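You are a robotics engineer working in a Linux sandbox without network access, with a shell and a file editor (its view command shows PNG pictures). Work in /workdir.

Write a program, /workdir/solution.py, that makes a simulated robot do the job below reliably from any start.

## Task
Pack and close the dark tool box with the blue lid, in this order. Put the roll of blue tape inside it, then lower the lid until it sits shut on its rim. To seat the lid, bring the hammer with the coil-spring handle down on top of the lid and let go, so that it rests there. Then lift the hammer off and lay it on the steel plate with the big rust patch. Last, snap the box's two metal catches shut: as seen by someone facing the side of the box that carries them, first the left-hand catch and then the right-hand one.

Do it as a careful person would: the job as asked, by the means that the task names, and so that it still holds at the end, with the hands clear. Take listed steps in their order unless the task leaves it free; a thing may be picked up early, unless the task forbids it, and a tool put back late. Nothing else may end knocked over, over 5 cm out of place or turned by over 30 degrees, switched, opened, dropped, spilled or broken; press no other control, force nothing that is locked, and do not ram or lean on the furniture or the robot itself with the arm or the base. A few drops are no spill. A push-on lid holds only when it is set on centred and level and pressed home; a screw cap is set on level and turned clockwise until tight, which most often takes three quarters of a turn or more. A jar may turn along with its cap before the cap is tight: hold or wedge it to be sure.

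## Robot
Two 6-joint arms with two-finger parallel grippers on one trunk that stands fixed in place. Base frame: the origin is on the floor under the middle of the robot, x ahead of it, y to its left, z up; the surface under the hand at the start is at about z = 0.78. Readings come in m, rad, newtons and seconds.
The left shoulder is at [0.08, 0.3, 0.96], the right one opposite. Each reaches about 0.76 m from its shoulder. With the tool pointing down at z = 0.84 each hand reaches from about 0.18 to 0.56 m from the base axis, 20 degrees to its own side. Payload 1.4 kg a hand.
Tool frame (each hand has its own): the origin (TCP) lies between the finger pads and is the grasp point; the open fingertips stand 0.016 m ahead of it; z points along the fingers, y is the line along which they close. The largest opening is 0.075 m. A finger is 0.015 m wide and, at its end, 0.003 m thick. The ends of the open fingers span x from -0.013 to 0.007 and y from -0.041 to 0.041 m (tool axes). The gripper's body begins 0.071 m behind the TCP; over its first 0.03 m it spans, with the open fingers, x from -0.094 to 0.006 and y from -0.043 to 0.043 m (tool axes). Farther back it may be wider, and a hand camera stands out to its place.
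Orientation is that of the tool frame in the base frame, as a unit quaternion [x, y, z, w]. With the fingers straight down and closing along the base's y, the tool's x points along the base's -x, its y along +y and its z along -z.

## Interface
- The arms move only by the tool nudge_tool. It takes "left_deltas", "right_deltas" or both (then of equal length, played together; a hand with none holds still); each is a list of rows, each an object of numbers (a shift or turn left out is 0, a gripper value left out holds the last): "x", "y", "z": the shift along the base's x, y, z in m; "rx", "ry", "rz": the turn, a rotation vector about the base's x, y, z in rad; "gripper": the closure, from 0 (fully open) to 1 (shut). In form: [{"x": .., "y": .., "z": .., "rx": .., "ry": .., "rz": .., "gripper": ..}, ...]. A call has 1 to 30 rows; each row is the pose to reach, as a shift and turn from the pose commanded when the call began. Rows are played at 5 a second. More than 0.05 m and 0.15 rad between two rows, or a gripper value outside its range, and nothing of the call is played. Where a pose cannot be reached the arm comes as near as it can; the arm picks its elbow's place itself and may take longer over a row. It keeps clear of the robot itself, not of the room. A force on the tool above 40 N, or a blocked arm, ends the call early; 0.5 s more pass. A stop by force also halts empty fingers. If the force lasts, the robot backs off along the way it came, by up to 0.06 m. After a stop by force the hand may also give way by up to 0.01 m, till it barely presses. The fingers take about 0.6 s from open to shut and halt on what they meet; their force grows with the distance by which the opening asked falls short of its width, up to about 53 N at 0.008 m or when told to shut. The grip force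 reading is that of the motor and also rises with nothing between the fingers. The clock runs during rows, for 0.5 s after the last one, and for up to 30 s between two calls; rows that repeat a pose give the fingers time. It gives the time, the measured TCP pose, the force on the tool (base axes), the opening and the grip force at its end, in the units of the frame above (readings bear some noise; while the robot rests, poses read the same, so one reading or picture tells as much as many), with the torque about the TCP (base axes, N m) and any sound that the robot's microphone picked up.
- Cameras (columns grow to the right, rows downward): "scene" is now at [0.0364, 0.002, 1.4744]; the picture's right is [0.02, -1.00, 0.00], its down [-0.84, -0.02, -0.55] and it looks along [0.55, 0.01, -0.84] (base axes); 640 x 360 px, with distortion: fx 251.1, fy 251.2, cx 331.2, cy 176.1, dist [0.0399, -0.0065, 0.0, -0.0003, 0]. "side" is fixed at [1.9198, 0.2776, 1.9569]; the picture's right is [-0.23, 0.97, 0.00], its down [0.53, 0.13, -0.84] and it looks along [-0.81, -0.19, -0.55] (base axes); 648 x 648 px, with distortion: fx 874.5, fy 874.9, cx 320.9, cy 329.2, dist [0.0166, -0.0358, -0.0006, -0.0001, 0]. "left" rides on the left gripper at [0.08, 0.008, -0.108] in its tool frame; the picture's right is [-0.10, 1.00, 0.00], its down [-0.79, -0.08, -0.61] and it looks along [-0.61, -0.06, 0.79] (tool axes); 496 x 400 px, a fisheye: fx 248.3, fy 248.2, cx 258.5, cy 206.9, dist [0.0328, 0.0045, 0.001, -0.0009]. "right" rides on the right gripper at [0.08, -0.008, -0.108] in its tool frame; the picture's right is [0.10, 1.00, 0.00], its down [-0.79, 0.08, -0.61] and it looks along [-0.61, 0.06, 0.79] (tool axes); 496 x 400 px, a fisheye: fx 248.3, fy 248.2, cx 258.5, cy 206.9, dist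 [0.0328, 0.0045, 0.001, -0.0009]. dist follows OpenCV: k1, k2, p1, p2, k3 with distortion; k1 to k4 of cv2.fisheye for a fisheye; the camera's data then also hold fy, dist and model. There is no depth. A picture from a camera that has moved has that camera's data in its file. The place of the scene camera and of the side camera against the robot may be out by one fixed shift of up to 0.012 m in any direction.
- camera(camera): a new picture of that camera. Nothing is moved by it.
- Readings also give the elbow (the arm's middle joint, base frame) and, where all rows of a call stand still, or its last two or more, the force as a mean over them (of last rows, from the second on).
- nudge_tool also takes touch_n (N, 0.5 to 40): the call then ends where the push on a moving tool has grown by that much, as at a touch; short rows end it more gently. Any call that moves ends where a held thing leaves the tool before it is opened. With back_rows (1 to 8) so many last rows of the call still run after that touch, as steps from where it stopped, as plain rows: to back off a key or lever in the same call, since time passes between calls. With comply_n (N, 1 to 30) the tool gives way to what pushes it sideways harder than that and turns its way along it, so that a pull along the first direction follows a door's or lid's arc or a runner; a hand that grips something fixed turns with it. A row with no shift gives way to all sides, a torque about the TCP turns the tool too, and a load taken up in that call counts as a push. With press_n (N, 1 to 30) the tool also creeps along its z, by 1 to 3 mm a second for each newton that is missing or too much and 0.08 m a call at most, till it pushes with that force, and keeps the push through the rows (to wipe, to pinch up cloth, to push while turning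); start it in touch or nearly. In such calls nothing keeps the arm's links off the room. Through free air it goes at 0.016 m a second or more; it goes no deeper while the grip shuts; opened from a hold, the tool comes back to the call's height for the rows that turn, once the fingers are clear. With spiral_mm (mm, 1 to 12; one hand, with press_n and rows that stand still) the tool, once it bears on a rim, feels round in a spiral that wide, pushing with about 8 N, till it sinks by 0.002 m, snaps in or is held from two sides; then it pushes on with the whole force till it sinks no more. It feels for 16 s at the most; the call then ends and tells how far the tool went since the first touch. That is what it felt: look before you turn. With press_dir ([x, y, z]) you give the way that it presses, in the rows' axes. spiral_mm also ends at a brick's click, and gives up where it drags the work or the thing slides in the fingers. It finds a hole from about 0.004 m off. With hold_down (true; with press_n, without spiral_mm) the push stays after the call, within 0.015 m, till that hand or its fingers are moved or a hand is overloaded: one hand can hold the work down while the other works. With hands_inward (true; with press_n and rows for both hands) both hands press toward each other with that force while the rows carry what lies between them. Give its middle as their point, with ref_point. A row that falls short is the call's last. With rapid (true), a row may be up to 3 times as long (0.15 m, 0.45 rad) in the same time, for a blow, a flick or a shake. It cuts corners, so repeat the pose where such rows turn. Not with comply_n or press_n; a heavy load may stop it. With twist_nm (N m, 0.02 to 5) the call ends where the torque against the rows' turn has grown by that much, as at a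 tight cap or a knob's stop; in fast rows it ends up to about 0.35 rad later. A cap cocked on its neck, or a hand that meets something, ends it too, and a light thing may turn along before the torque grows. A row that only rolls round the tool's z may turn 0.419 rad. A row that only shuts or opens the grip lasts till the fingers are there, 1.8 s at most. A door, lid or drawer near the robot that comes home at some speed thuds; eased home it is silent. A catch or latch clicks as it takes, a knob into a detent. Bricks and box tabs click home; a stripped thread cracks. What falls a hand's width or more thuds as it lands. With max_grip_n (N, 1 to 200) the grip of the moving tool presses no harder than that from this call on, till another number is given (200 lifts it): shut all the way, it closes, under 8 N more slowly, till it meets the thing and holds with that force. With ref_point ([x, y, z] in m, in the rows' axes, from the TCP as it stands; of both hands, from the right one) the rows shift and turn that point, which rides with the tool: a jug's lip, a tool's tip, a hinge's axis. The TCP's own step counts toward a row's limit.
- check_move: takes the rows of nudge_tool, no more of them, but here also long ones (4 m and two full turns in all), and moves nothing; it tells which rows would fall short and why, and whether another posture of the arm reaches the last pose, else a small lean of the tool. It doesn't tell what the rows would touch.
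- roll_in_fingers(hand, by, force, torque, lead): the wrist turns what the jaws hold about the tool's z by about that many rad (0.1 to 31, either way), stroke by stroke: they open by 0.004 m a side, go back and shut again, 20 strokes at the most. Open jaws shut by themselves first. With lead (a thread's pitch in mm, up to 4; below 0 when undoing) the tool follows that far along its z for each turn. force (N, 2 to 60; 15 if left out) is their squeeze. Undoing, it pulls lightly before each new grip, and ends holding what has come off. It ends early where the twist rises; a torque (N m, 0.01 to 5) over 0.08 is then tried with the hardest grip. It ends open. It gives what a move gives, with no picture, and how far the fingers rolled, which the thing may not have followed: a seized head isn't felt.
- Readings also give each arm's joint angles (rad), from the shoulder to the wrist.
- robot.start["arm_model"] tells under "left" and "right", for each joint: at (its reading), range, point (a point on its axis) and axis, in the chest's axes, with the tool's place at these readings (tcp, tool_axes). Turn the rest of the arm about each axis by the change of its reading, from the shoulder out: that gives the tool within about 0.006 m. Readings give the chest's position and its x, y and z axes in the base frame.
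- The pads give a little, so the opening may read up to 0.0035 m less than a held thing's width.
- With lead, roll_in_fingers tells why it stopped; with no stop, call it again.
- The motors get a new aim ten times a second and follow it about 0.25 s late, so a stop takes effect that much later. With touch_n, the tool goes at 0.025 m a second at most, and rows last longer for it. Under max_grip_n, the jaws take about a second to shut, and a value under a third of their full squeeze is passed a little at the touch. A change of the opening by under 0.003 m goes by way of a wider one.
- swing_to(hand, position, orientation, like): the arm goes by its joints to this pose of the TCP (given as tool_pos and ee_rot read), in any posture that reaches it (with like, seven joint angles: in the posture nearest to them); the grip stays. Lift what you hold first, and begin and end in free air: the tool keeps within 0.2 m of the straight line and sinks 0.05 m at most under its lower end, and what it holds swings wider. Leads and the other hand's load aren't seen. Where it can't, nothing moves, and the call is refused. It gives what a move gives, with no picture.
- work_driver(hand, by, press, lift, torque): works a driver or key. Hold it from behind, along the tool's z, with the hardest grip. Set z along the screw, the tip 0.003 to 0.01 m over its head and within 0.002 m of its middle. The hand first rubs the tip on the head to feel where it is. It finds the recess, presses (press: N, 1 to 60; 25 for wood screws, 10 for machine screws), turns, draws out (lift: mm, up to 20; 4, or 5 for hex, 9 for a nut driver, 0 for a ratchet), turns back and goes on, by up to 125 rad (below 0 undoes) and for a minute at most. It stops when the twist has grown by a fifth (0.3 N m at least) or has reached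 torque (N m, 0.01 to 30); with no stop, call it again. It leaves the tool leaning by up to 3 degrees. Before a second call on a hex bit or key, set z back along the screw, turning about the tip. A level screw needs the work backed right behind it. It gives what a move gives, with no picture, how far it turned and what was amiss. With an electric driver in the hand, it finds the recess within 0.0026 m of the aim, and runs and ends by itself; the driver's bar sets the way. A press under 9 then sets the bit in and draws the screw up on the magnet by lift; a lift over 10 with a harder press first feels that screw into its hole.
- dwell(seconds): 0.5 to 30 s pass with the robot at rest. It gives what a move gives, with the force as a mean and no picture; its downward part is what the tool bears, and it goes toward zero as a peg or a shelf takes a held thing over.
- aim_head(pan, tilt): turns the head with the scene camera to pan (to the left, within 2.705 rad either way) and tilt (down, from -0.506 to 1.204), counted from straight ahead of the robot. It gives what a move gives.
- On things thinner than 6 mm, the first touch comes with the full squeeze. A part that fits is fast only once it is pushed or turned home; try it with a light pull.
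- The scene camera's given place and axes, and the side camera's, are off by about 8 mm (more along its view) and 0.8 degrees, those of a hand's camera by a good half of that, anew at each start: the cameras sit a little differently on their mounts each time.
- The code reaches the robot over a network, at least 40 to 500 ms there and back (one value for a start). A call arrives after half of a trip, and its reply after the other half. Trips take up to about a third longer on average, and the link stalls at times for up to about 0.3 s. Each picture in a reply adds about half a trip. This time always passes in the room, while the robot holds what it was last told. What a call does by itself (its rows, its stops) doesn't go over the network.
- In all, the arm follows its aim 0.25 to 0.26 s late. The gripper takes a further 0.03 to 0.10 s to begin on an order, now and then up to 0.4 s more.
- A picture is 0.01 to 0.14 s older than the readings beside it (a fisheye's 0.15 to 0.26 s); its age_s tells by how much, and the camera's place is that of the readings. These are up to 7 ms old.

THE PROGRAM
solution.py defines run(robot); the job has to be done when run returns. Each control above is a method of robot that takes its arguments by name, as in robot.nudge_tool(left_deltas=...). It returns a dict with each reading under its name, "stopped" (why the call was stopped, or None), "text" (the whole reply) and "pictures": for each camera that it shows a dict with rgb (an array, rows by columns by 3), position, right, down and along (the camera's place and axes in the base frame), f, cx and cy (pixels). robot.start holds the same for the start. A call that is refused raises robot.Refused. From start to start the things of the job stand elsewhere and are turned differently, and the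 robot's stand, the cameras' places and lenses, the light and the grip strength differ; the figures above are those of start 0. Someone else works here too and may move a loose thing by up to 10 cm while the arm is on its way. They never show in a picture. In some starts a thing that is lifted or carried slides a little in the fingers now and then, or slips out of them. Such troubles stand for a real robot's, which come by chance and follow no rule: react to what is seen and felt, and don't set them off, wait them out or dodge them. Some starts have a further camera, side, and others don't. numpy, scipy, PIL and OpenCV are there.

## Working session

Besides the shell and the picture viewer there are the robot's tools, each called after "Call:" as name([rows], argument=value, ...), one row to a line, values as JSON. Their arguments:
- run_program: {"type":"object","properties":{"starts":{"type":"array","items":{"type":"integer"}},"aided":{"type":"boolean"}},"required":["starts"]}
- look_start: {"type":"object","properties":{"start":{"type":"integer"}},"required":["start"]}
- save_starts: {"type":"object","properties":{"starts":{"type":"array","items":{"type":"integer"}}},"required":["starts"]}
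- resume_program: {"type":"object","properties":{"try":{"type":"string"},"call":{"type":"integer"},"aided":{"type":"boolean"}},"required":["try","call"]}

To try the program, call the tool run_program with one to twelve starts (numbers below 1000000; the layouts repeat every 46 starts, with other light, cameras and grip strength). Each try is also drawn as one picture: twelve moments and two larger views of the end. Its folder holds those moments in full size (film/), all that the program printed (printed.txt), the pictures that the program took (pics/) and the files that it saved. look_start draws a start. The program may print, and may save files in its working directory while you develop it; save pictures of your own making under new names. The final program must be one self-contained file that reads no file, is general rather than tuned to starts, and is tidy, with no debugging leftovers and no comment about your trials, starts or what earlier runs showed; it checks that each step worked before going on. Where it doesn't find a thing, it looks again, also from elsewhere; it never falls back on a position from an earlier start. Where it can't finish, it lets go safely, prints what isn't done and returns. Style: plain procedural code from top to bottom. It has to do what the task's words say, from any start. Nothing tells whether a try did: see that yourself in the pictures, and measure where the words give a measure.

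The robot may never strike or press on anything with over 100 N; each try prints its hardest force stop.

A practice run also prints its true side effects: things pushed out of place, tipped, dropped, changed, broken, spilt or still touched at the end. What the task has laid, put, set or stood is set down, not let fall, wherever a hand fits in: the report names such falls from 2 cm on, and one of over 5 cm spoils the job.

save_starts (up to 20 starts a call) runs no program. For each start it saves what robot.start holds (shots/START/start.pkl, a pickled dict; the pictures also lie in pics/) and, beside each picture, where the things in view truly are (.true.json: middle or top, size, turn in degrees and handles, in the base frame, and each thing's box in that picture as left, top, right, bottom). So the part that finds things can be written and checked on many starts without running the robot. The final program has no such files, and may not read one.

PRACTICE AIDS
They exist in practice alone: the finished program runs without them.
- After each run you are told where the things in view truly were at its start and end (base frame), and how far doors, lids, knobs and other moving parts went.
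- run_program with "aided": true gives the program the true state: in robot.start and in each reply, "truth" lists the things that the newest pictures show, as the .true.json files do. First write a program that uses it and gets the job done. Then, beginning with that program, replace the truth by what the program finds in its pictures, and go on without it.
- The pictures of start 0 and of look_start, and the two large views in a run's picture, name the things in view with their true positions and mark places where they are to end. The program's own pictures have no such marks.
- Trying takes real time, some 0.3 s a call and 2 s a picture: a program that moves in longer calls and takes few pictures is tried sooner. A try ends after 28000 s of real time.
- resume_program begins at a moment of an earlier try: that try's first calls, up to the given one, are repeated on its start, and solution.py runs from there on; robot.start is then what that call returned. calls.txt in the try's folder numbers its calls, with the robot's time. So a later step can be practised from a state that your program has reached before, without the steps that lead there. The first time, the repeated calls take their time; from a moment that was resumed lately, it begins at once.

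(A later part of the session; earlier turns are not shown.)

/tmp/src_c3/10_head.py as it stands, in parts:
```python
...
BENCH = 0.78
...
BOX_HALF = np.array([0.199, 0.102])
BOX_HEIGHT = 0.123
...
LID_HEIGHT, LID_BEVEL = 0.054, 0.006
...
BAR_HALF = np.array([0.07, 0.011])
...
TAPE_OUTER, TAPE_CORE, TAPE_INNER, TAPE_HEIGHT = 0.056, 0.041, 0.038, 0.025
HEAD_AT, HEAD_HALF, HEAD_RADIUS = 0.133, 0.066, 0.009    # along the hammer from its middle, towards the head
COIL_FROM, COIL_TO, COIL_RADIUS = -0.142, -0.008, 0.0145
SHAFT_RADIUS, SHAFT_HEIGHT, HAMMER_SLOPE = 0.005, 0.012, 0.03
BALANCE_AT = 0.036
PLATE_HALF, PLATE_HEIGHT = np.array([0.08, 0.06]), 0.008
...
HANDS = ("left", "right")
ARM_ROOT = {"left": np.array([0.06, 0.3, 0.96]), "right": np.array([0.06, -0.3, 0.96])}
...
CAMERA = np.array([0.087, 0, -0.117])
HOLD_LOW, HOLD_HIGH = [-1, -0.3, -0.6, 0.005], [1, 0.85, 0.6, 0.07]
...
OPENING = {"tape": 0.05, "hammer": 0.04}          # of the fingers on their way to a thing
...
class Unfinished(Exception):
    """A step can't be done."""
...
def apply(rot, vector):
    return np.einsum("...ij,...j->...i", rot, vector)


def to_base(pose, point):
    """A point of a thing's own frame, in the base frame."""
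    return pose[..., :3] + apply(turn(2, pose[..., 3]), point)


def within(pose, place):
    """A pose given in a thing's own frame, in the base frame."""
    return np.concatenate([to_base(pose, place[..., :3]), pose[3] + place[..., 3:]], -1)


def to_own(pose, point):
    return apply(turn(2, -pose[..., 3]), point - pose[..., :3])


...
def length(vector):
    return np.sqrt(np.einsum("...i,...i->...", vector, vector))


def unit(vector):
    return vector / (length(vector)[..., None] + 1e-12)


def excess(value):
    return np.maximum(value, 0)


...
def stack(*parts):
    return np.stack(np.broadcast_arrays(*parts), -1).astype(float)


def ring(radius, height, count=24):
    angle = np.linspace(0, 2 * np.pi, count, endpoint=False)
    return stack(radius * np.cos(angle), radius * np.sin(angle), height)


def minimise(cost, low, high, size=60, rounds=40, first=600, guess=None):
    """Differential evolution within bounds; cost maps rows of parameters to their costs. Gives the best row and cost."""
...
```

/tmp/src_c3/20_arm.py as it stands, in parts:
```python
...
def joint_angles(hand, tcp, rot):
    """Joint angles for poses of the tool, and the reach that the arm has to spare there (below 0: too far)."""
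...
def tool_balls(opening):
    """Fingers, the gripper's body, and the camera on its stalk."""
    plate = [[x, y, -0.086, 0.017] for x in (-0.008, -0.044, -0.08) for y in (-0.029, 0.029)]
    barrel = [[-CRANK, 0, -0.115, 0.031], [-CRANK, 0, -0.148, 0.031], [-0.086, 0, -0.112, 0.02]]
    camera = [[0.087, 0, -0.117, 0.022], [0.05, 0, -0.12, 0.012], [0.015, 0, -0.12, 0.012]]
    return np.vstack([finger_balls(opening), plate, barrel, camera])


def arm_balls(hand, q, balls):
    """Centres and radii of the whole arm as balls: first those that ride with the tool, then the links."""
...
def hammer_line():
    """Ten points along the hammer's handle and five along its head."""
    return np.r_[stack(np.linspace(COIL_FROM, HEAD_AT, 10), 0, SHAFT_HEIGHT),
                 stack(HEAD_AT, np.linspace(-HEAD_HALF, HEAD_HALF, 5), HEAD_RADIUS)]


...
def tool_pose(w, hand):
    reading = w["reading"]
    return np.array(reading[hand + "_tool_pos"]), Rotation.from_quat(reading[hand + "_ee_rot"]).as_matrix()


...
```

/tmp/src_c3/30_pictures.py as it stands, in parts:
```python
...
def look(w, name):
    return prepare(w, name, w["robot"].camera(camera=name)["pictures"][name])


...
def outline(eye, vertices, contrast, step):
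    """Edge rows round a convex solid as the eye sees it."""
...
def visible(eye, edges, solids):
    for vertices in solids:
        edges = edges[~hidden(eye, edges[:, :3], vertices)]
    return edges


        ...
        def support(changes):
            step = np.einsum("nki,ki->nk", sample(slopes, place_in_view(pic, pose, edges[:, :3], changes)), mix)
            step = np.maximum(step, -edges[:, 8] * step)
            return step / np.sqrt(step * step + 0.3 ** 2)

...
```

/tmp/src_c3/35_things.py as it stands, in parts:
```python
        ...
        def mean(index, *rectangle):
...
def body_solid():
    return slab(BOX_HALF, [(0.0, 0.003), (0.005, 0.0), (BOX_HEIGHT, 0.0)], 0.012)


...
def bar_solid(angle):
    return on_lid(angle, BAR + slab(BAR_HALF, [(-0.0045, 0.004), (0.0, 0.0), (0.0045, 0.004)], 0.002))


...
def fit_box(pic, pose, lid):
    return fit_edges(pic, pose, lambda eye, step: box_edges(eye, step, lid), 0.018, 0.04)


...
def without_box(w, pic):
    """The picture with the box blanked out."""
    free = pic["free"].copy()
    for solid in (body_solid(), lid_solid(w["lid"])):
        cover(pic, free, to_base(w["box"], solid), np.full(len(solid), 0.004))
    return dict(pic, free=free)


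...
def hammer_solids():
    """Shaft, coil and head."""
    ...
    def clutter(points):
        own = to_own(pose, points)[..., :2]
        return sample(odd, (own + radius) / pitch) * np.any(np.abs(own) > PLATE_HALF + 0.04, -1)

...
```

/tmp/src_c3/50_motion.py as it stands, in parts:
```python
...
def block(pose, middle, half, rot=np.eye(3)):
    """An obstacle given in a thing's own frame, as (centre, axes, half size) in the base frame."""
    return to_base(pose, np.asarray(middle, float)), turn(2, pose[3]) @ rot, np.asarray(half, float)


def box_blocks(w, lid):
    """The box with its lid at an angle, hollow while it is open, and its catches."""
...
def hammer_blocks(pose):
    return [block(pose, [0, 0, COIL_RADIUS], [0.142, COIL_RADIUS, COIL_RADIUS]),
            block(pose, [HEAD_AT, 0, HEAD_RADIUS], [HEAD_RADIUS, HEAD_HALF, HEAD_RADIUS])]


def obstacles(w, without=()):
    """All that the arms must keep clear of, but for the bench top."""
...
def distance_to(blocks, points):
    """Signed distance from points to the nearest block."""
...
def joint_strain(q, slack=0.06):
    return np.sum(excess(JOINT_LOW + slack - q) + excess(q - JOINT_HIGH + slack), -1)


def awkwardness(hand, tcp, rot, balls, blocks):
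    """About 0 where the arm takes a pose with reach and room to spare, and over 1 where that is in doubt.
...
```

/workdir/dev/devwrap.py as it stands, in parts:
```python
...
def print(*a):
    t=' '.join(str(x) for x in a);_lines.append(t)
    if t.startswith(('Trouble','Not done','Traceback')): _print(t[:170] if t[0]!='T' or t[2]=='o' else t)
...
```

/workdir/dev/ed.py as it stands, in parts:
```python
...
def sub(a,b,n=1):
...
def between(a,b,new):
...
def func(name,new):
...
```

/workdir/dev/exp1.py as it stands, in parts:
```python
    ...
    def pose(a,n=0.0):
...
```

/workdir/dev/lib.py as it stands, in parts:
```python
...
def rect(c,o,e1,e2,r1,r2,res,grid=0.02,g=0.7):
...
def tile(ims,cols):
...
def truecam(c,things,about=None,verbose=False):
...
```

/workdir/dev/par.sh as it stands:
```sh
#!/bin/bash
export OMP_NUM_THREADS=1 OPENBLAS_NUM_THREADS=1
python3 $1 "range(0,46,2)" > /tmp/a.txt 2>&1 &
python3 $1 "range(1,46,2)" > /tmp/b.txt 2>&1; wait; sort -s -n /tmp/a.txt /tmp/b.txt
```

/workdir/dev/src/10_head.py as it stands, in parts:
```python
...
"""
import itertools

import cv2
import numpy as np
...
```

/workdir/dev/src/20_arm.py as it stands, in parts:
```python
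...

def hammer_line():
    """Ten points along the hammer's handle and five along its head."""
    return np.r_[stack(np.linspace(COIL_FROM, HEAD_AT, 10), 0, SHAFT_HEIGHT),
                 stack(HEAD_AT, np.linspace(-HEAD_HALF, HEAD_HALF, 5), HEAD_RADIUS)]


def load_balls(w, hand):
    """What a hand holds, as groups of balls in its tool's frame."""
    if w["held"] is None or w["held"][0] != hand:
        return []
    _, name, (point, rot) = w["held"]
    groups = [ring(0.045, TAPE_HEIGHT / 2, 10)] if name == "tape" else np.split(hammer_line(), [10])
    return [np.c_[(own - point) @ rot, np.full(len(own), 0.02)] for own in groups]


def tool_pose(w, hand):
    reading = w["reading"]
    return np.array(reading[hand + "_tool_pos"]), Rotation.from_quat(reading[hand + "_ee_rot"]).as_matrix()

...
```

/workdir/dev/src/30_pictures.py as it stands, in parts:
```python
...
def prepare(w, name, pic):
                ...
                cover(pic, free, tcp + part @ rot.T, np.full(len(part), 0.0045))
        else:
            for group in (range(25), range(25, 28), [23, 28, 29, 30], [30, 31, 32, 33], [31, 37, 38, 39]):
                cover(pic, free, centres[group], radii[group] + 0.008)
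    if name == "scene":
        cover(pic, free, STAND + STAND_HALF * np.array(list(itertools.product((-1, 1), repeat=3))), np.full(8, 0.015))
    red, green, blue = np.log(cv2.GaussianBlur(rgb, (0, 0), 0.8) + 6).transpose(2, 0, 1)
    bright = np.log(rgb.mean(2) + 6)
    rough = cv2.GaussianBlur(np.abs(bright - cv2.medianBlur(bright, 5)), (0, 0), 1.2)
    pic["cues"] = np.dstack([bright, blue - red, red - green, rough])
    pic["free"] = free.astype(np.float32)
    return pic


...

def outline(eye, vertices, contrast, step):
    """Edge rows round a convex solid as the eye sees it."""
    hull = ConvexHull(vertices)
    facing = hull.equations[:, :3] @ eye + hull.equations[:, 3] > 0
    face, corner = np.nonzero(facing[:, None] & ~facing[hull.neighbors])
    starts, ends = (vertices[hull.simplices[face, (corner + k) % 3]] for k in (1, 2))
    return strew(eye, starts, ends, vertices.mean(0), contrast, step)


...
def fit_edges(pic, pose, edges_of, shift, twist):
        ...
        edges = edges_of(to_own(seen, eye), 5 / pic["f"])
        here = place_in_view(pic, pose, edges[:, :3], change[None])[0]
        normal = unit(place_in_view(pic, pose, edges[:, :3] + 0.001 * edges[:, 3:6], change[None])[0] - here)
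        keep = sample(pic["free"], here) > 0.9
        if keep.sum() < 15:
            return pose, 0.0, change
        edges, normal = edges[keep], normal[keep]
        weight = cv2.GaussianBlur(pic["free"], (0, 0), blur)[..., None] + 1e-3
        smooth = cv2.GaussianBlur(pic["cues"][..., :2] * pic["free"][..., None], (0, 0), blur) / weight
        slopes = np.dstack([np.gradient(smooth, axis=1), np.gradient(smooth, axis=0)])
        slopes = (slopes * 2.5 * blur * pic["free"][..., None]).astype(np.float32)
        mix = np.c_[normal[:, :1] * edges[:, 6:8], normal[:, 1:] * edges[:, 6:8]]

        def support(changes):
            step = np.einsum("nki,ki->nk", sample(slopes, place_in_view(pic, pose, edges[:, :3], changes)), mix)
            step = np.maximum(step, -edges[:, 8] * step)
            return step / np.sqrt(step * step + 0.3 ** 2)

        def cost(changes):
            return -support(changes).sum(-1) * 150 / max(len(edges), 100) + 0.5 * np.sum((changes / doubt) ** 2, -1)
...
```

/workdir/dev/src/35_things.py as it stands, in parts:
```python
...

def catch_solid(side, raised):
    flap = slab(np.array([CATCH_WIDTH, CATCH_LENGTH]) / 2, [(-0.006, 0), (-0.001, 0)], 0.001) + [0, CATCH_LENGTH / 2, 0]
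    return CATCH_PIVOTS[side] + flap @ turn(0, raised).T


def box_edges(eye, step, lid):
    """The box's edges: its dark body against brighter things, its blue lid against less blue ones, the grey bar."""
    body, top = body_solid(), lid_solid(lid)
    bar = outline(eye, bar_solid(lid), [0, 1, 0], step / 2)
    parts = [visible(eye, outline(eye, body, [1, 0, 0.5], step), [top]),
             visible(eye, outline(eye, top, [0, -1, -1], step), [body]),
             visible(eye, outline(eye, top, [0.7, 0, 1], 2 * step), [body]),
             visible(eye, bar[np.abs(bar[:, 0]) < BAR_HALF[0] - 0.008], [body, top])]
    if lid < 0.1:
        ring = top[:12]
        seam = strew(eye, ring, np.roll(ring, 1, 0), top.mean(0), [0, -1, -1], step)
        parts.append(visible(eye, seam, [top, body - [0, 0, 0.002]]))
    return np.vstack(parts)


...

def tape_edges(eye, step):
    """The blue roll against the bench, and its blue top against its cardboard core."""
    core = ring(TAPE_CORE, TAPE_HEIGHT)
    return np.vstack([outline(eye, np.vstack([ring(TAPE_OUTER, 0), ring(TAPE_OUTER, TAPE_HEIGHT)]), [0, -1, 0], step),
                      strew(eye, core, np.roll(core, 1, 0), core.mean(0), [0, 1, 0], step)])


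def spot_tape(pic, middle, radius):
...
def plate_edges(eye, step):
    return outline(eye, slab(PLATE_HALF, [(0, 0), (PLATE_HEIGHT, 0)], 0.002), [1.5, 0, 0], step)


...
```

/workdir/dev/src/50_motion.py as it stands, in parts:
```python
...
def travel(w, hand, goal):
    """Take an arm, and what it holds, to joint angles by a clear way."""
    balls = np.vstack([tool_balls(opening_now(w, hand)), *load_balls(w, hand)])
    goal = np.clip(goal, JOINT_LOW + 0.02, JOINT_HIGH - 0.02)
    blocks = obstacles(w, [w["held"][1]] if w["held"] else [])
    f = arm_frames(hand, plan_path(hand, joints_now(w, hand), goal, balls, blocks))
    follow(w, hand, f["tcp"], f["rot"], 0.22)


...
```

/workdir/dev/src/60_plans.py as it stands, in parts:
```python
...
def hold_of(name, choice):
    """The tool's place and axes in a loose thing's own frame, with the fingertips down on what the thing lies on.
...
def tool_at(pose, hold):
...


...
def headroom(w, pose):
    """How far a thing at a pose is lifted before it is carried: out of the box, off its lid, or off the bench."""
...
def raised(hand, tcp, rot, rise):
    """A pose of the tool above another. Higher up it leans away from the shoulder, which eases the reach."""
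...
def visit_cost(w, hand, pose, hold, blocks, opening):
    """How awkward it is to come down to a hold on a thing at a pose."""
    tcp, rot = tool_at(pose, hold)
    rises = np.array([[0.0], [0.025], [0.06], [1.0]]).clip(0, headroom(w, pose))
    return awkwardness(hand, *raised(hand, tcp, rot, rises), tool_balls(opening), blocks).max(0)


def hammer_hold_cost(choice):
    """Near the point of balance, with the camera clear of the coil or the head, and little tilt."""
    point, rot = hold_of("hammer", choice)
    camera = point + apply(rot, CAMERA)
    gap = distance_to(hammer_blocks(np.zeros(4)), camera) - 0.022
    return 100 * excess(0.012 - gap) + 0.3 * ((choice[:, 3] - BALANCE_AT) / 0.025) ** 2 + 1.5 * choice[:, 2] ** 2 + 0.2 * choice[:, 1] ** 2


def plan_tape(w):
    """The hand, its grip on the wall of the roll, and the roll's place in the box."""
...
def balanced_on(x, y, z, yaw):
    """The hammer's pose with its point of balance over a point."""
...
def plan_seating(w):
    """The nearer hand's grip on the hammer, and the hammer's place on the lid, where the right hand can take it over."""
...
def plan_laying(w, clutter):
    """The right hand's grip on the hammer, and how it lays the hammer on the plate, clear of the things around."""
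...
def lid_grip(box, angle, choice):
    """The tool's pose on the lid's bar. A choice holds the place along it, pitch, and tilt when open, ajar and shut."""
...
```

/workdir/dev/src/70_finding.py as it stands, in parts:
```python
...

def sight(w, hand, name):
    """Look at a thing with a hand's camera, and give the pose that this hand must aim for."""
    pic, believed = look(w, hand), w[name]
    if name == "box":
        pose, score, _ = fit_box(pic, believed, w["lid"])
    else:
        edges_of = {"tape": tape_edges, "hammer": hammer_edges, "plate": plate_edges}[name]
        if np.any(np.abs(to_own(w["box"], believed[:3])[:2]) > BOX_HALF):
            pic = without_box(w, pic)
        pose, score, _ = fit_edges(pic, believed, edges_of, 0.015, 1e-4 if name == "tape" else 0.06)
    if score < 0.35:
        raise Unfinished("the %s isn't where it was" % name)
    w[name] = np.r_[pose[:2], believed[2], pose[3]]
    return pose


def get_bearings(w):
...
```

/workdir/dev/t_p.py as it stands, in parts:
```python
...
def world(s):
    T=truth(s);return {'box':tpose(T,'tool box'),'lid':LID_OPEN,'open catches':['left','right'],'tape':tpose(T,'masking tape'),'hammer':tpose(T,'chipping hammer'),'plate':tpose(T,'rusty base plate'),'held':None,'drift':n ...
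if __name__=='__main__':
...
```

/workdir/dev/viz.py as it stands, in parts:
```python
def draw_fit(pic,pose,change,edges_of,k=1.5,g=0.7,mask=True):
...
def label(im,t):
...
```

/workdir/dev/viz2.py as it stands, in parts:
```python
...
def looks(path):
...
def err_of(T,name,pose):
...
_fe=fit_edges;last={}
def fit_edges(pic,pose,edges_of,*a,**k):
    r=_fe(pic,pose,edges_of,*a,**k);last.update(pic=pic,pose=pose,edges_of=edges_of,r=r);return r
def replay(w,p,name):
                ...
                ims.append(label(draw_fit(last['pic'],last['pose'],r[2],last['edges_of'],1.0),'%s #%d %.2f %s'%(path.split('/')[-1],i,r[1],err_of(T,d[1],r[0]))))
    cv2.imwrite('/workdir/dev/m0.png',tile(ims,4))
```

```bash
cd /workdir; cat > dev/t_why.py <<'E'
import sys; sys.path.insert(0,'/workdir/dev')
from t_p import *
def why(hand,tcp,rot,balls,blocks):
    q,spare=joint_angles(hand,tcp,rot);c,r=arm_balls(hand,q,balls);free=np.minimum(distance_to(blocks,c)-r,c[...,2]-BENCH-r)
    back=np.r_[length(balls[:,:3]),np.full(12,0.17)];m=back>0.06;i=np.where(m,free,9).argmin()
    return 'cost %.2f spare %.0f strain %.2f gap %.0f ball %d/%d z %s q %s'%(awkwardness(hand,tcp,rot,balls,blocks),spare*1000,joint_strain(q),free[i]*1000,i,len(balls),rot[:,2],q)
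if __name__=='__main__':
  for s in eval(sys.argv[1]):
    w,T=world(s);a=plan_tape(w);g=within(w['box'],a[3]);tcp,rot=tool_at(g,a[4]);print(s,a[0],a[1],a[3])
    for r in (0,0.025,0.06,0.1,0.153): print('  ',r,why(a[1],*raised(a[1],tcp,rot,r),tool_balls(0.036),box_blocks(w,w['lid'])))
E
python3 dev/t_why.py "[2,19,29]"
```

```text
2 0.8025716562822548 right [-0.01 -0.01  0.    3.62]
   0 cost 0.37 spare 18 strain 0.00 gap 17 ball 7/28 z [ 0.67 -0.06 -0.74] q [ 0.48  1.21  0.76  0.51 -0.37  0.44]
   0.025 cost 0.32 spare 14 strain 0.00 gap 19 ball 25/28 z [ 0.67 -0.06 -0.74] q [ 0.48  1.19  0.71  0.58 -0.37  0.44]
   0.06 cost 0.23 spare 25 strain 0.00 gap 17 ball 25/28 z [ 0.72 -0.04 -0.69] q [ 0.48  1.05  0.87  0.48 -0.38  0.44]
   0.1 cost 0.19 spare 36 strain 0.00 gap 17 ball 25/28 z [ 0.78 -0.01 -0.63] q [ 0.48  0.93  0.99  0.4  -0.38  0.43]
   0.153 cost 0.09 spare 45 strain 0.00 gap 35 ball 25/28 z [ 0.84  0.01 -0.54] q [ 0.48  0.8   1.08  0.31 -0.39  0.43]
19 0.7050262783366477 right [-0.02 -0.    0.    2.87]
   0 cost 0.37 spare 15 strain 0.00 gap 18 ball 7/28 z [ 0.37  0.53 -0.76] q [ 0.36  1.22  0.72  0.59  0.38 -0.49]
   0.025 cost 0.38 spare 12 strain 0.00 gap 19 ball 25/28 z [ 0.37  0.53 -0.76] q [ 0.36  1.2   0.66  0.67  0.38 -0.49]
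   0.06 cost 0.24 spare 23 strain 0.00 gap 17 ball 25/28 z [ 0.42  0.55 -0.72] q [ 0.35  1.06  0.83  0.56  0.38 -0.48]
   0.1 cost 0.19 spare 33 strain 0.00 gap 17 ball 25/28 z [ 0.48  0.58 -0.66] q [ 0.35  0.94  0.96  0.48  0.39 -0.48]
   0.153 cost 0.09 spare 42 strain 0.00 gap 35 ball 25/28 z [ 0.54  0.61 -0.58] q [ 0.35  0.8   1.05  0.39  0.4  -0.48]
29 0.5861843840084622 left [-0.02  0.01  0.    0.38]
   0 cost 0.30 spare 22 strain 0.00 gap 18 ball 15/28 z [ 0.3  -0.51 -0.8 ] q [-0.38  1.16  0.82  0.63 -0.37  0.56]
   0.025 cost 0.27 spare 18 strain 0.00 gap 19 ball 25/28 z [ 0.3  -0.51 -0.8 ] q [-0.38  1.13  0.77  0.71 -0.37  0.56]
   0.06 cost 0.21 spare 29 strain 0.00 gap 18 ball 25/28 z [ 0.36 -0.54 -0.76] q [-0.38  1.    0.91  0.62 -0.38  0.55]
   0.1 cost 0.16 spare 38 strain 0.00 gap 21 ball 25/28 z [ 0.41 -0.57 -0.71] q [-0.38  0.88  1.02  0.55 -0.38  0.55]
   0.153 cost 0.06 spare 47 strain 0.00 gap 47 ball 25/28 z [ 0.49 -0.6  -0.63] q [-0.38  0.75  1.1   0.48 -0.39  0.55]
```

```bash
cd /workdir; cat > dev/t_ask.py <<'E'
import sys; sys.path.insert(0,'/workdir/dev')
from viz2 import *
for path in sorted(glob.glob('/workdir/runs/011_*'))[:6]:
    out=[]
    for i,d,w,p,T in looks(path):
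        if d and d[0]=='sight' and d[1] in('box',) and len(out)<6:
            replay(w,p,d[1]);r=last['r'];h=p['name'];tcp,rot=tool_pose(w,h);ax=unit(np.cross(tcp-ARM_ROOT[h],Z));o=np.cross(Z,ax)
            out.append('%s%s%s'%(h[0],'+' if w['held'] else '',np.round(np.degrees([r[2][4:]@ax,r[2][4:]@o,r[2][6]+0])).astype(int)))
    print(path[-10:],*out)
E
python3 dev/t_ask.py
```

```text
011_start0 l[-1  0 -1] r+[-2  1  0] r[-3  1  0] l+[-1  1  0]
11_start16 l[-3  1  0] r+[ 2  2 -2] r[ 1  2 -1] l+[-4  1 -1] l[-1  2 -1] l[-5  4  2]
11_start19 l[ 2 -2  1] r+[ 2 -4  1]
011_start2 l[-1  3 -1] r+[1 0 1] r[ 2 -2  1] l+[-2  1 -1] l[1 3 1] l[1 3 1]
11_start29 l[4 2 0] l+[ 0 -1  3] l+[0 1 1] r[-3  4  0] l+[ 3  2 -1]
011_start3 l[3 1 1] l+[3 0 1] r[ 5  0 -1] l+[3 0 1]
```

```bash
cd /workdir; cat > /tmp/e.py <<'E'
exec(open('/workdir/dev/ed.py').read())
sub('''    rises = np.array([[0.0], [0.025], [0.06], [1.0]]).clip(0, headroom(w, pose))
''','''    rises = np.array([[0.0], [0.025], [0.06], [1.0]]).clip(0, headroom(w, pose))
''')
func('hammer_hold_cost','''
def hammer_hold_cost(choice):
    """Near the point of balance, with the camera well clear of the coil or the head, and little tilt."""
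    point, rot = hold_of("hammer", choice)
    gap = distance_to(hammer_blocks(np.zeros(4)), point + apply(rot, CAMERA)) - 0.022
    return (100 * excess(0.012 - gap) + 30 * excess(0.028 - gap) + 0.3 * ((choice[:, 3] - BALANCE_AT) / 0.025) ** 2
            + 1.5 * choice[:, 2] ** 2 + 0.2 * choice[:, 1] ** 2)
''')
E
python3 /tmp/e.py; cat > dev/t_s.py <<'E'
import sys; sys.path.insert(0,'/workdir/dev')
from t_p import *
def show(h): 
    z=h[1][:,2];return 'at %.3f pitch %.2f tilt %.2f gap %.0f'%(h[0][0],np.arcsin(z[0])*-np.sign(h[1][0,0]),np.arctan2(z[1],-z[2]),1000*(distance_to(hammer_blocks(np.zeros(4)),h[0]+h[1]@CAMERA)-0.022))
for s in eval(sys.argv[1]):
    w,T=world(s);t=time.time();w['lid']=0;w['tape']=None;b=plan_seating(w);t1=time.time()
    w['hammer']=within(w['box'],b[3]);c=plan_laying(w,lambda p:0*p[...,0])
    if b[0]>0.8 or c[0]>0.7: print(s,'| seat %.2f'%b[0],show(b[2]),b[3],'| lay %.2f'%c[0],show(c[2]),flush=True)
E
dev/par.sh dev/t_s.py
```

```text
0 | seat 1.15 at 0.013 pitch 0.55 tilt 0.11 gap 20 [-0.14  0.04  0.18  5.1 ] | lay 0.21 at 0.039 pitch 0.45 tilt 0.17 gap 39
2 | seat 1.09 at 0.034 pitch 0.19 tilt 0.49 gap 62 [-0.13  0.04  0.18  4.32] | lay 0.20 at 0.041 pitch 0.56 tilt 0.09 gap 31
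16 | seat 0.85 at 0.045 pitch 0.65 tilt 0.42 gap 28 [-0.04  0.08  0.18  3.14] | lay 0.68 at 0.035 pitch 0.06 tilt -0.09 gap 77
18 | seat 1.08 at 0.046 pitch 0.67 tilt -0.39 gap 28 [-0.13 -0.04  0.18  1.96] | lay 0.09 at 0.038 pitch 0.29 tilt -0.03 gap 55
19 | seat 1.35 at 0.038 pitch -0.04 tilt 0.50 gap 84 [-0.05  0.07  0.18  3.4 ] | lay 0.46 at 0.047 pitch 0.74 tilt 0.03 gap 28
29 | seat 1.10 at 0.032 pitch 0.48 tilt 0.20 gap 28 [-0.16  0.04  0.18  5.11] | lay 0.69 at 0.046 pitch 0.68 tilt 0.43 gap 28
30 | seat 0.81 at 0.043 pitch 0.56 tilt -0.25 gap 33 [-0.12 -0.04  0.18  1.97] | lay 0.19 at 0.035 pitch -0.13 tilt -0.21 gap 92
34 | seat 0.96 at 0.040 pitch 0.54 tilt -0.42 gap 30 [-0.16 -0.04  0.18  1.16] | lay 0.38 at 0.035 pitch 0.22 tilt -0.00 gap 62
36 | seat 1.53 at 0.047 pitch 0.66 tilt -0.59 gap 29 [-0.16 -0.04  0.18  1.17] | lay 0.15 at 0.033 pitch 0.40 tilt -0.09 gap 39
40 | seat 2.16 at 0.044 pitch -0.06 tilt -0.60 gap 86 [-0.15 -0.03  0.18  0.98] | lay 0.11 at 0.035 pitch -0.14 tilt -0.10 gap 94
43 | seat 1.41 at 0.029 pitch 0.47 tilt 0.57 gap 28 [-0.13  0.04  0.18  4.32] | lay 0.21 at 0.040 pitch 0.52 tilt 0.16 gap 34
```

```bash
cd /workdir; cat > /tmp/e.py <<'E'
exec(open('/workdir/dev/ed.py').read())
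between('def balanced_on(','def lid_grip(','''def balanced_on(x, y, z, yaw):
    """The hammer's pose with its point of balance over a point."""
    return stack(x - BALANCE_AT * np.cos(yaw), y - BALANCE_AT * np.sin(yaw), z, yaw)


def unsteadiness(pose):
    """0 where the hammer, at a pose in the box's frame, has head and coil well on the lid and keeps off the bar."""
    def beyond(points, margin):
        own = to_base(pose[:, None], np.array(points, float))[..., :2]
        return excess(np.abs(own) - (BOX_HALF - margin)).sum((1, 2))

    bar = block(np.zeros(4), [0, 0, 0], [0.083, BAR_HALF[1], 1])
    gap = distance_to([bar], to_base(pose[:, None], hammer_line())).min(1)
    bearing, ends = [[HEAD_AT, 0, 0], [-0.04, 0, 0]], [[COIL_FROM, 0, 0], [HEAD_AT, -0.04, 0], [HEAD_AT, 0.04, 0]]
    return 100 * beyond(bearing, 0.02) + 15 * beyond(bearing, 0.04) + 3 * beyond(ends, 0.01) + 100 * excess(0.032 - gap)


def plan_carry(w, hand, support, low, high, level, place_cost, then=None):
    """A hand's grip on the hammer, and the hammer's place (within bounds, at a level) in the frame of a support.

    The hammer may be set down rolled a little. If another hand is to take it on from there, that must be easy too.
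    """
    blocks = obstacles(w, ["hammer"])

    def place(rows):
        return balanced_on(rows[..., 0], rows[..., 1], level, rows[..., 2])

    def rolled(rows):
        return hold_of("hammer", rows[..., 4:8] + stack(0, 0, rows[..., 3], 0))

    def cost(rows):
        goal = within(support, place(rows))
        total = (visit_cost(w, hand, w["hammer"], hold_of("hammer", rows[:, 4:8]), blocks, OPENING["hammer"])
                 + visit_cost(w, hand, goal, rolled(rows), blocks, 0.025)
                 + hammer_hold_cost(rows[:, 4:8]) + 2 * np.abs(rows[:, 3]) + place_cost(place(rows)))
        if then is not None:
            total += visit_cost(w, then, goal, hold_of("hammer", rows[:, 8:]), blocks, OPENING["hammer"])
            total += hammer_hold_cost(rows[:, 8:])
        return total

    holds = 1 if then is None else 2
    plans = [minimise(cost, [*low, yaw - 0.9, -0.25] + holds * HOLD_LOW, [*high, yaw + 0.9, 0.25] + holds * HOLD_HIGH,
                      50, 45 * holds, 1200) for yaw in np.radians([0, 90, 180, 270])]
    row, value = min(plans, key=lambda plan: plan[1])
    return value, hand, hold_of("hammer", row[4:8]), place(row), rolled(row)


def crowding(w, pose, clutter):
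    """How near the hammer, at a pose, comes to the box and to other things on the bench."""
    parts = to_base(pose[:, None], hammer_line())
    return 50 * excess(0.045 - distance_to(obstacles(w, ["hammer"]), parts).min(1)) + 1.5 * clutter(parts).max(1)


def plan_seating(w):
    """The hammer's way onto the lid, to a place where the right hand can take it."""
    nearest = min(length(w["hammer"][:3] - ARM_ROOT[hand]) for hand in HANDS)
    plans = [plan_carry(w, hand, w["box"], [-0.18, -0.08], [0.0, 0.08], BOX_HEIGHT + LID_HEIGHT, unsteadiness,
                        "right" if hand == "left" else None)
             for hand in HANDS if length(w["hammer"][:3] - ARM_ROOT[hand]) < max(0.6, nearest + 0.01)]
    return min(plans, key=lambda plan: plan[0])


def plan_relay(w, clutter):
    """The hammer's way to a place beside the box where the right hand can take it, within the bench as it is known."""
    sides = ConvexHull(np.vstack([w["bench"], to_base(w["hammer"], hammer_line()), to_base(w["box"], body_solid())])[:, :2])

    def place_cost(place):
        goal = within(w["box"], place)
        bearing = to_base(goal[:, None], stack([HEAD_AT, -0.08], 0, 0))[..., :2]
        outside = (bearing @ sides.equations[:, :2].T + sides.equations[:, 2]).max((1, 2))
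        return crowding(w, goal, clutter) + 100 * excess(outside + 0.01)

    return plan_carry(w, "left", w["box"], [-0.45, -0.1], [-0.1, 0.35], 0.0, place_cost, "right")


def plan_laying(w, clutter):
    """The hammer's way onto the middle of the plate, by choice along its length."""
    def place_cost(place):
        return crowding(w, within(w["plate"], place), clutter) + 0.4 * np.sin(place[:, 3]) ** 4

    return plan_carry(w, "right", w["plate"], [0, 0], [0, 0], PLATE_HEIGHT, place_cost)


''')
E
python3 /tmp/e.py; sed -i "s/'held':None,'drift':np.zeros(3)}/'held':None,'drift':np.zeros(3),'bench':to_base(tpose(T,'masking tape'),ring(TAPE_OUTER,0))}/" dev/t_p.py
cat > dev/t_s.py <<'E'
import sys; sys.path.insert(0,'/workdir/dev')
from t_p import *
def show(b): 
    h=b[2];z=h[1][:,2];z2=b[4][1][:,2];return '%.2f %s at %.3f p %.2f t %.2f/%.2f gap %.0f'%(b[0],b[1][0],h[0][0],np.arcsin(z[0])*-np.sign(h[1][0,0]),np.arctan2(z[1],-z[2]),np.arctan2(z2[1],-z2[2]),1000*(distance_to(hammer_blocks(np.zeros(4)),h[0]+h[1]@CAMERA)-0.022))
if __name__=='__main__':
  for s in eval(sys.argv[1]):
    w,T=world(s);t=time.time();w['lid']=0;w['tape']=None;b=plan_seating(w);t1=time.time();no=lambda p:0*p[...,0]
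    if b[0]>0.9:
        r=plan_relay(w,no);w2=dict(w,hammer=within(w['box'],r[3]));b2=plan_seating(w2)
        print(s,'| seat',show(b),b[3],'| relay',show(r),r[3],'| then',show(b2),'%.0fs'%(t1-t),flush=True)
E
dev/par.sh dev/t_s.py
```

```text
0 | seat 1.65 l at 0.013 p 0.55 t 0.12/0.12 gap 20 [-0.14  0.04  0.18  5.16] | relay 1.70 l at 0.014 p 0.56 t 0.03/0.03 gap 19 [-0.13  0.23  0.    0.75] | then 0.72 l at 0.041 p -0.30 t 0.18/0.18 gap 102 6s
2 | seat 1.65 l at 0.037 p 0.03 t 0.46/0.52 gap 79 [-0.1   0.04  0.18  4.04] | relay 0.18 l at 0.035 p 0.14 t 0.02/0.02 gap 70 [-0.37  0.14  0.    4.86] | then 0.29 r at 0.042 p 0.57 t -0.18/-0.18 gap 31 5s
8 | seat 1.05 l at 0.032 p 0.17 t 0.51/0.52 gap 65 [-0.03  0.05  0.18  3.38] | relay 0.85 l at 0.033 p -0.06 t 0.24/0.24 gap 87 [-0.12  0.29  0.    3.92] | then 0.50 l at 0.042 p 0.54 t 0.18/0.18 gap 33 6s
11 | seat 1.01 l at 0.032 p 0.49 t -0.00/-0.00 gap 28 [-0.14  0.04  0.18  5.16] | relay 0.39 l at 0.035 p 0.16 t -0.05/-0.05 gap 67 [-0.2   0.21  0.    0.89] | then 0.42 l at 0.038 p 0.42 t 0.12/0.12 gap 41 5s
12 | seat 1.15 l at 0.043 p 0.60 t -0.23/-0.23 gap 30 [-0.09 -0.05  0.18  2.16] | relay 0.44 l at 0.036 p 0.07 t -0.15/-0.15 gap 76 [-0.14  0.3   0.    4.07] | then 0.49 l at 0.042 p 0.57 t 0.20/0.20 gap 31 8s
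16 | seat 1.02 l at 0.045 p 0.65 t 0.44/0.52 gap 28 [-0.03  0.06  0.18  3.14] | relay 0.16 l at 0.036 p 0.07 t 0.00/0.00 gap 76 [-0.21  0.23  0.    1.11] | then 0.86 r at 0.035 p 0.09 t 0.00/0.00 gap 75 9s
18 | seat 1.48 l at 0.043 p 0.61 t -0.45/-0.45 gap 28 [-0.14 -0.04  0.18  1.13] | relay 0.44 l at 0.037 p 0.10 t -0.29/-0.29 gap 73 [-0.19  0.23  0.    0.67] | then 0.74 l at 0.044 p 0.64 t 0.23/0.29 gap 29 8s
19 | seat 1.57 l at 0.038 p 0.50 t 0.60/0.69 gap 33 [-0.03  0.05  0.18  3.33] | relay 0.54 l at 0.032 p 0.38 t 0.34/0.34 gap 41 [-0.32  0.26  0.    5.05] | then 0.57 r at 0.047 p 0.74 t -0.06/-0.06 gap 29 7s
26 | seat 1.20 l at 0.029 p 0.49 t 0.15/0.15 gap 28 [-0.14  0.05  0.18  5.13] | relay 0.23 l at 0.035 p 0.17 t -0.01/-0.01 gap 66 [-0.28  0.2   0.    1.01] | then 0.52 l at 0.042 p 0.58 t 0.21/0.21 gap 31 10s
29 | seat 1.67 l at 0.032 p 0.48 t 0.25/0.25 gap 28 [-0.14  0.04  0.18  5.15] | relay 0.21 l at 0.034 p 0.23 t 0.00/0.00 gap 60 [-0.38 -0.02  0.    4.99] | then 0.72 r at 0.046 p 0.69 t -0.36/-0.36 gap 28 9s
30 | seat 1.12 l at 0.048 p 0.76 t -0.17/-0.17 gap 29 [-0.03  0.05  0.18  3.08] | relay 0.40 l at 0.036 p 0.07 t -0.15/-0.15 gap 76 [-0.25  0.15  0.    1.51] | then 0.79 l at 0.045 p 0.66 t 0.27/0.27 gap 29 9s
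34 | seat 1.48 l at 0.041 p 0.55 t -0.45/-0.45 gap 31 [-0.14 -0.04  0.18  1.13] | relay 0.23 l at 0.036 p 0.07 t -0.06/-0.06 gap 77 [-0.2   0.29  0.    4.14] | then 0.16 r at 0.040 p 0.40 t -0.02/-0.02 gap 44 9s
36 | seat 2.10 l at 0.046 p 0.66 t -0.58/-0.71 gap 29 [-0.14 -0.04  0.18  1.12] | relay 0.27 l at 0.036 p 0.07 t -0.12/-0.12 gap 76 [-0.17  0.33  0.    4.37] | then 0.25 r at 0.040 p 0.58 t -0.01/-0.01 gap 29 9s
40 | seat 2.61 l at 0.042 p -0.05 t -0.60/-0.85 gap 85 [-0.15 -0.03  0.18  0.94] | relay 0.26 l at 0.032 p 0.47 t -0.00/-0.00 gap 31 [-0.21  0.26  0.    3.69] | then 0.26 r at 0.043 p 0.57 t 0.06/0.06 gap 31 6s
41 | seat 1.26 l at 0.030 p 0.48 t 0.35/0.35 gap 28 [-0.1   0.05  0.18  4.22] | relay 0.35 l at 0.034 p -0.12 t 0.10/0.10 gap 93 [-0.18  0.25  0.    3.79] | then 0.54 l at 0.043 p 0.59 t 0.22/0.22 gap 30 9s
43 | seat 1.98 l at 0.029 p 0.47 t 0.55/0.69 gap 28 [-0.1   0.05  0.18  4.22] | relay 0.52 l at 0.030 p 0.48 t 0.26/0.26 gap 28 [-0.25  0.22  0.    4.04] | then 0.36 r at 0.044 p 0.64 t -0.11/-0.11 gap 29 10s
```

```bash
cd /workdir; cat dev/t_sp.py | head -30; cat > /tmp/e.py <<'E'
exec(open('/workdir/dev/ed.py').read())
func('load_balls','''
def load_balls(w, hand):
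    """What a hand holds, as groups of balls in its tool's frame."""
    if w["held"] is None or w["held"][0] != hand:
        return []
    _, name, (point, rot) = w["held"]
    if name == "tape":
        groups = [(ring(0.045, TAPE_HEIGHT / 2, 10), 0.02)]
    else:
        groups = zip(np.split(hammer_line(), [5, 10]), (COIL_RADIUS + 0.003, SHAFT_RADIUS + 0.003, HEAD_RADIUS + 0.005))
    return [np.c_[(own - point) @ rot, np.full(len(own), radius)] for own, radius in groups]
''')
func('hammer_line','''
def hammer_line():
    """Five points each along the hammer's coil, shaft and head."""
    return np.r_[stack(np.linspace(COIL_FROM, COIL_TO - 0.02, 5), 0, SHAFT_HEIGHT),
                 stack(np.linspace(COIL_TO - 0.01, HEAD_AT, 5), 0, SHAFT_HEIGHT),
                 stack(HEAD_AT, np.linspace(-HEAD_HALF, HEAD_HALF, 5), HEAD_RADIUS)]
''')
sub('''    rough = cv2.GaussianBlur(np.abs(bright - cv2.medianBlur(bright, 5)), (0, 0), 1.2)
''','''    smooth = cv2.GaussianBlur(bright, (0, 0), 3) if name in HANDS else cv2.medianBlur(bright, 5)
    rough = cv2.GaussianBlur(np.abs(bright - smooth), (0, 0), 2 if name in HANDS else 1.2)
''')
func('strew','''
def contrast(bright=0.0, blue=0.0, red=0.0, rough=0.0, reverse=-1.0):
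    """How the cues should rise across an edge, going outward, and how much a fall counts as an edge too."""
    return np.array([bright, blue, red, rough, reverse])


def strew(eye, starts, ends, middle, expected, step):
    """Points along lines, a set angle apart from the eye. Rows: point, outward direction, expected contrast."""
    rows = [np.zeros((0, 11))]
    for a, b in zip(starts, ends):
        outward = unit(np.cross(a - eye, b - eye))
        outward = outward * np.sign(outward @ (a - middle))
        count = round(length(unit(a - eye) - unit(b - eye)) / step)
        points = a + (np.arange(count)[:, None] + 0.5) / max(count, 1) * (b - a)
        rows.append(np.c_[points, np.tile(np.r_[outward, expected], (count, 1))])
    return np.vstack(rows)
''')
sub('def outline(eye, vertices, contrast, step):','def outline(eye, vertices, expected, step):')
sub('vertices.mean(0), contrast, step)','vertices.mean(0), expected, step)')
sub('pic["cues"][..., :2] * pic["free"]','pic["cues"] * pic["free"]')
sub('edges[:, 6:8], normal[:, 1:] * edges[:, 6:8]]','edges[:, 6:10], normal[:, 1:] * edges[:, 6:10]]')
sub('-edges[:, 8] * step','-edges[:, 10] * step')
sub('bar_solid(lid), [0, 1, 0], step / 2)','bar_solid(lid), contrast(blue=1, reverse=0), step / 2)')
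sub('outline(eye, body, [1, 0, 0.5], step)','outline(eye, body, contrast(bright=1, reverse=0.5), step)')
sub('outline(eye, top, [0, -1, -1], step)','outline(eye, top, contrast(blue=-1), step)')
sub('outline(eye, top, [0.7, 0, 1], 2 * step)','outline(eye, top, contrast(bright=0.7, reverse=1), 2 * step)')
sub('''        ring = top[:12]
        seam = strew(eye, ring, np.roll(ring, 1, 0), top.mean(0), [0, -1, -1], step)''','''        rim = top[:12]
        seam = strew(eye, rim, np.roll(rim, 1, 0), top.mean(0), contrast(blue=-1), step)''')
func('tape_edges','''
def tape_edges(eye, step):
    """The blue roll against the bench, and its blue top against its cardboard core."""
    roll, core = np.vstack([ring(TAPE_OUTER, 0), ring(TAPE_OUTER, TAPE_HEIGHT)]), ring(TAPE_CORE, TAPE_HEIGHT)
    return np.vstack([outline(eye, roll, contrast(blue=-1, reverse=0), step),
                      strew(eye, core, np.roll(core, 1, 0), core.mean(0), contrast(blue=1, reverse=0), step)])
''')
sub('0.002), [1.5, 0, 0], step)','0.002), contrast(bright=1.5, reverse=0), step)')
func('hammer_edges','''
def hammer_edges(eye, step, on_box):
    """The hammer is less blue than the lid, but darker and bluer than the bench; its coil and head look rough."""
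    shaft, coil, head = hammer_solids()
    steel = {"blue": 3} if on_box else {"bright": 0.7, "blue": -1.5}
    sides = outline(eye, shaft, contrast(**steel), step / 2)
    faint = {cue: rise / 3 for cue, rise in steel.items()}
    return np.vstack([visible(eye, sides[np.abs(sides[:, 3]) < 0.5], [coil, head]),
                      outline(eye, coil, contrast(**faint, rough=-4), step),
                      visible(eye, outline(eye, head, contrast(**faint, rough=-3), step), [shaft])])
''')
func('sight','''
def sight(w, hand, name):
    """Look at a thing with a hand's camera, and give the pose that this hand must aim for."""
    pic, believed = look(w, hand), w[name]
    if name == "box":
        pose, score, _ = fit_box(pic, believed, w["lid"])
    else:
        on_box = np.all(np.abs(to_own(w["box"], believed[:3])[:2]) < BOX_HALF + 0.02)
        edges_of = {"tape": tape_edges, "hammer": partial(hammer_edges, on_box=on_box), "plate": plate_edges}[name]
        twist = 1e-4 if name == "tape" else 0.06
        pose, score, _ = fit_edges(pic if on_box else without_box(w, pic), believed, edges_of, 0.018, twist)
    if score < 0.35:
        raise Unfinished("the %s isn't where it was" % name)
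    w[name] = np.r_[pose[:2], believed[2], pose[3]]
    return pose
''')
sub('import itertools\n','import itertools\nfrom functools import partial\n')
func('catch_solid','')
E
python3 /tmp/e.py; cat > dev/t_ham.py <<'E'
import sys; sys.path.insert(0,'/workdir/dev')
from viz2 import *
ims=[];name=sys.argv[1];a,b=int(sys.argv[2]),int(sys.argv[3]);n=0
for path in sorted(sum([glob.glob('/workdir/runs/'+g) for g in sys.argv[4:]],[])):
    for i,d,w,p,T in looks(path):
        if d and d[0]=='sight' and d[1]==name:
            n+=1
            if not a<n<=b: continue
            replay(w,p,d[1]);r=last['r']
            im=draw_fit(last['pic'],last['pose'],r[2],last['edges_of'],1.0,mask=False)
            ims.append(label(cv2.resize(im[:270,90:430],None,fx=.72,fy=.72,interpolation=cv2.INTER_AREA),'%s#%d %.2f %s'%(path.split('start')[1],i,r[1],str(err_of(T,d[1],r[0])).replace('  ',' ')[1:-1])))
print(n);cv2.imwrite('/workdir/dev/m0.png',tile(ims,8))
E
time python3 dev/t_ham.py hammer 0 40 '011_*'
```

```text
import sys; sys.path.insert(0,'/workdir/dev')
from viz2 import *
name=sys.argv[1];spot={'hammer':spot_hammer,'tape':spot_tape,'plate':spot_plate}[name]
for path in sys.argv[2:]:
    for i,d,w,p,T in looks(path):
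        if d and d[0]=='find' and d[1]==name:
            pic=prepare(w,p['name'],p)
            a=spot(without_box(w,pic),np.array([0.52,0,BENCH]),0.7);b=spot(pic,w['box'][:3]+(BOX_FLOOR if w['lid']>0 else 0.177)*Z,0.2)
            print(path,i,p['name'],'bench %.2f'%a[1],err_of(T,name,a[0]),'box %.2f'%b[1],err_of(T,name,b[0]),flush=True)
54
real	0m32.516s
user	0m30.619s
sys	0m1.789s
```

View /workdir/dev/m0.png

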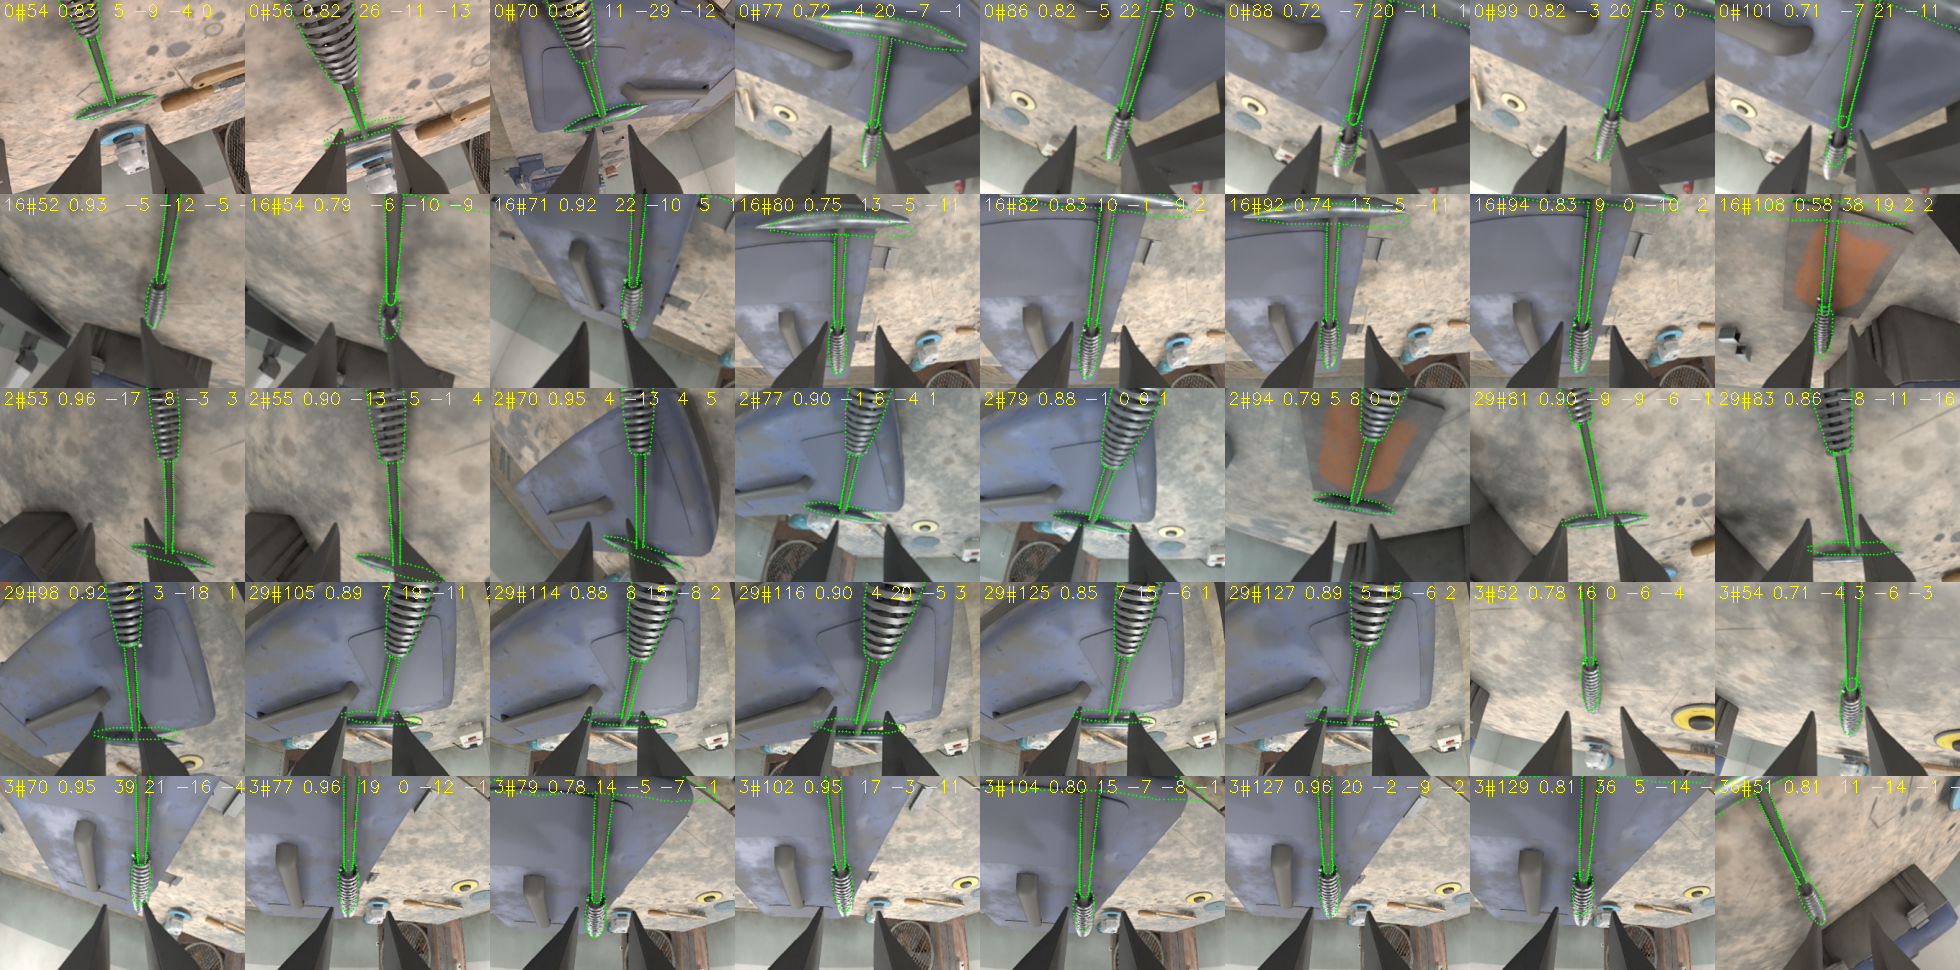

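```bash
cd /workdir; cat > dev/t_cal.py <<'E'
import sys; sys.path.insert(0,'/workdir/dev')
from viz2 import *
ims=[]
for run,ids in (('011_start0',[77,70]),('011_start16',[80]),('011_start2',[53,70]),('011_start29',[81])):
    for i,d,w,p,T in looks('/workdir/runs/'+run):
        if i in ids:
            log=pickle.load(open('/workdir/runs/'+run+'/log.pkl','rb'));th=log[i][2]['truth']
            t=T['chipping hammer'];r=truecam(p,th,about=tool_pose(w,p['name'])[0])
            if r is None: continue
            print(run,i,t['size'],t['centre'],t['tilt'],r[1],r[2],r[3])
            y=np.radians(t['yaw']);o=np.array(t['centre'])
            o[2]=(0.957 if o[2]>0.9 else 0.78)+0.012
            im=rect(r[0],o,[np.cos(y),np.sin(y),0],[-np.sin(y),np.cos(y),0],(-0.16,0.16),(-0.03,0.03),0.00025,grid=0,g=0.6)
            for yy in (-0.005,0.005,-0.0145,0.0145):
                for x in np.arange(-0.16,0.16,0.004): cv2.circle(im,(int((x+0.16)/0.00025),int((0.03-yy)/0.00025)),1,(0,255,0),-1)
            for x in (-0.142,-0.008,0.133): cv2.line(im,(int((x+0.16)/0.00025),0),(int((x+0.16)/0.00025),240),(0,255,255),1)
            ims.append(im)
cv2.imwrite('/workdir/dev/m0.png',tile(ims,1))
E
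python3 dev/t_cal.py
```

```text
Traceback (most recent call last):
  File "/workdir/dev/t_cal.py", line 18, in <module>
    cv2.imwrite('/workdir/dev/m0.png',tile(ims,1))
                                      ~~~~^^^^^^^
  File "/workdir/dev/lib.py", line 44, in tile
    h=max(i.shape[0] for i in ims);w=max(i.shape[1] for i in ims)
ValueError: max() iterable argument is empty
```

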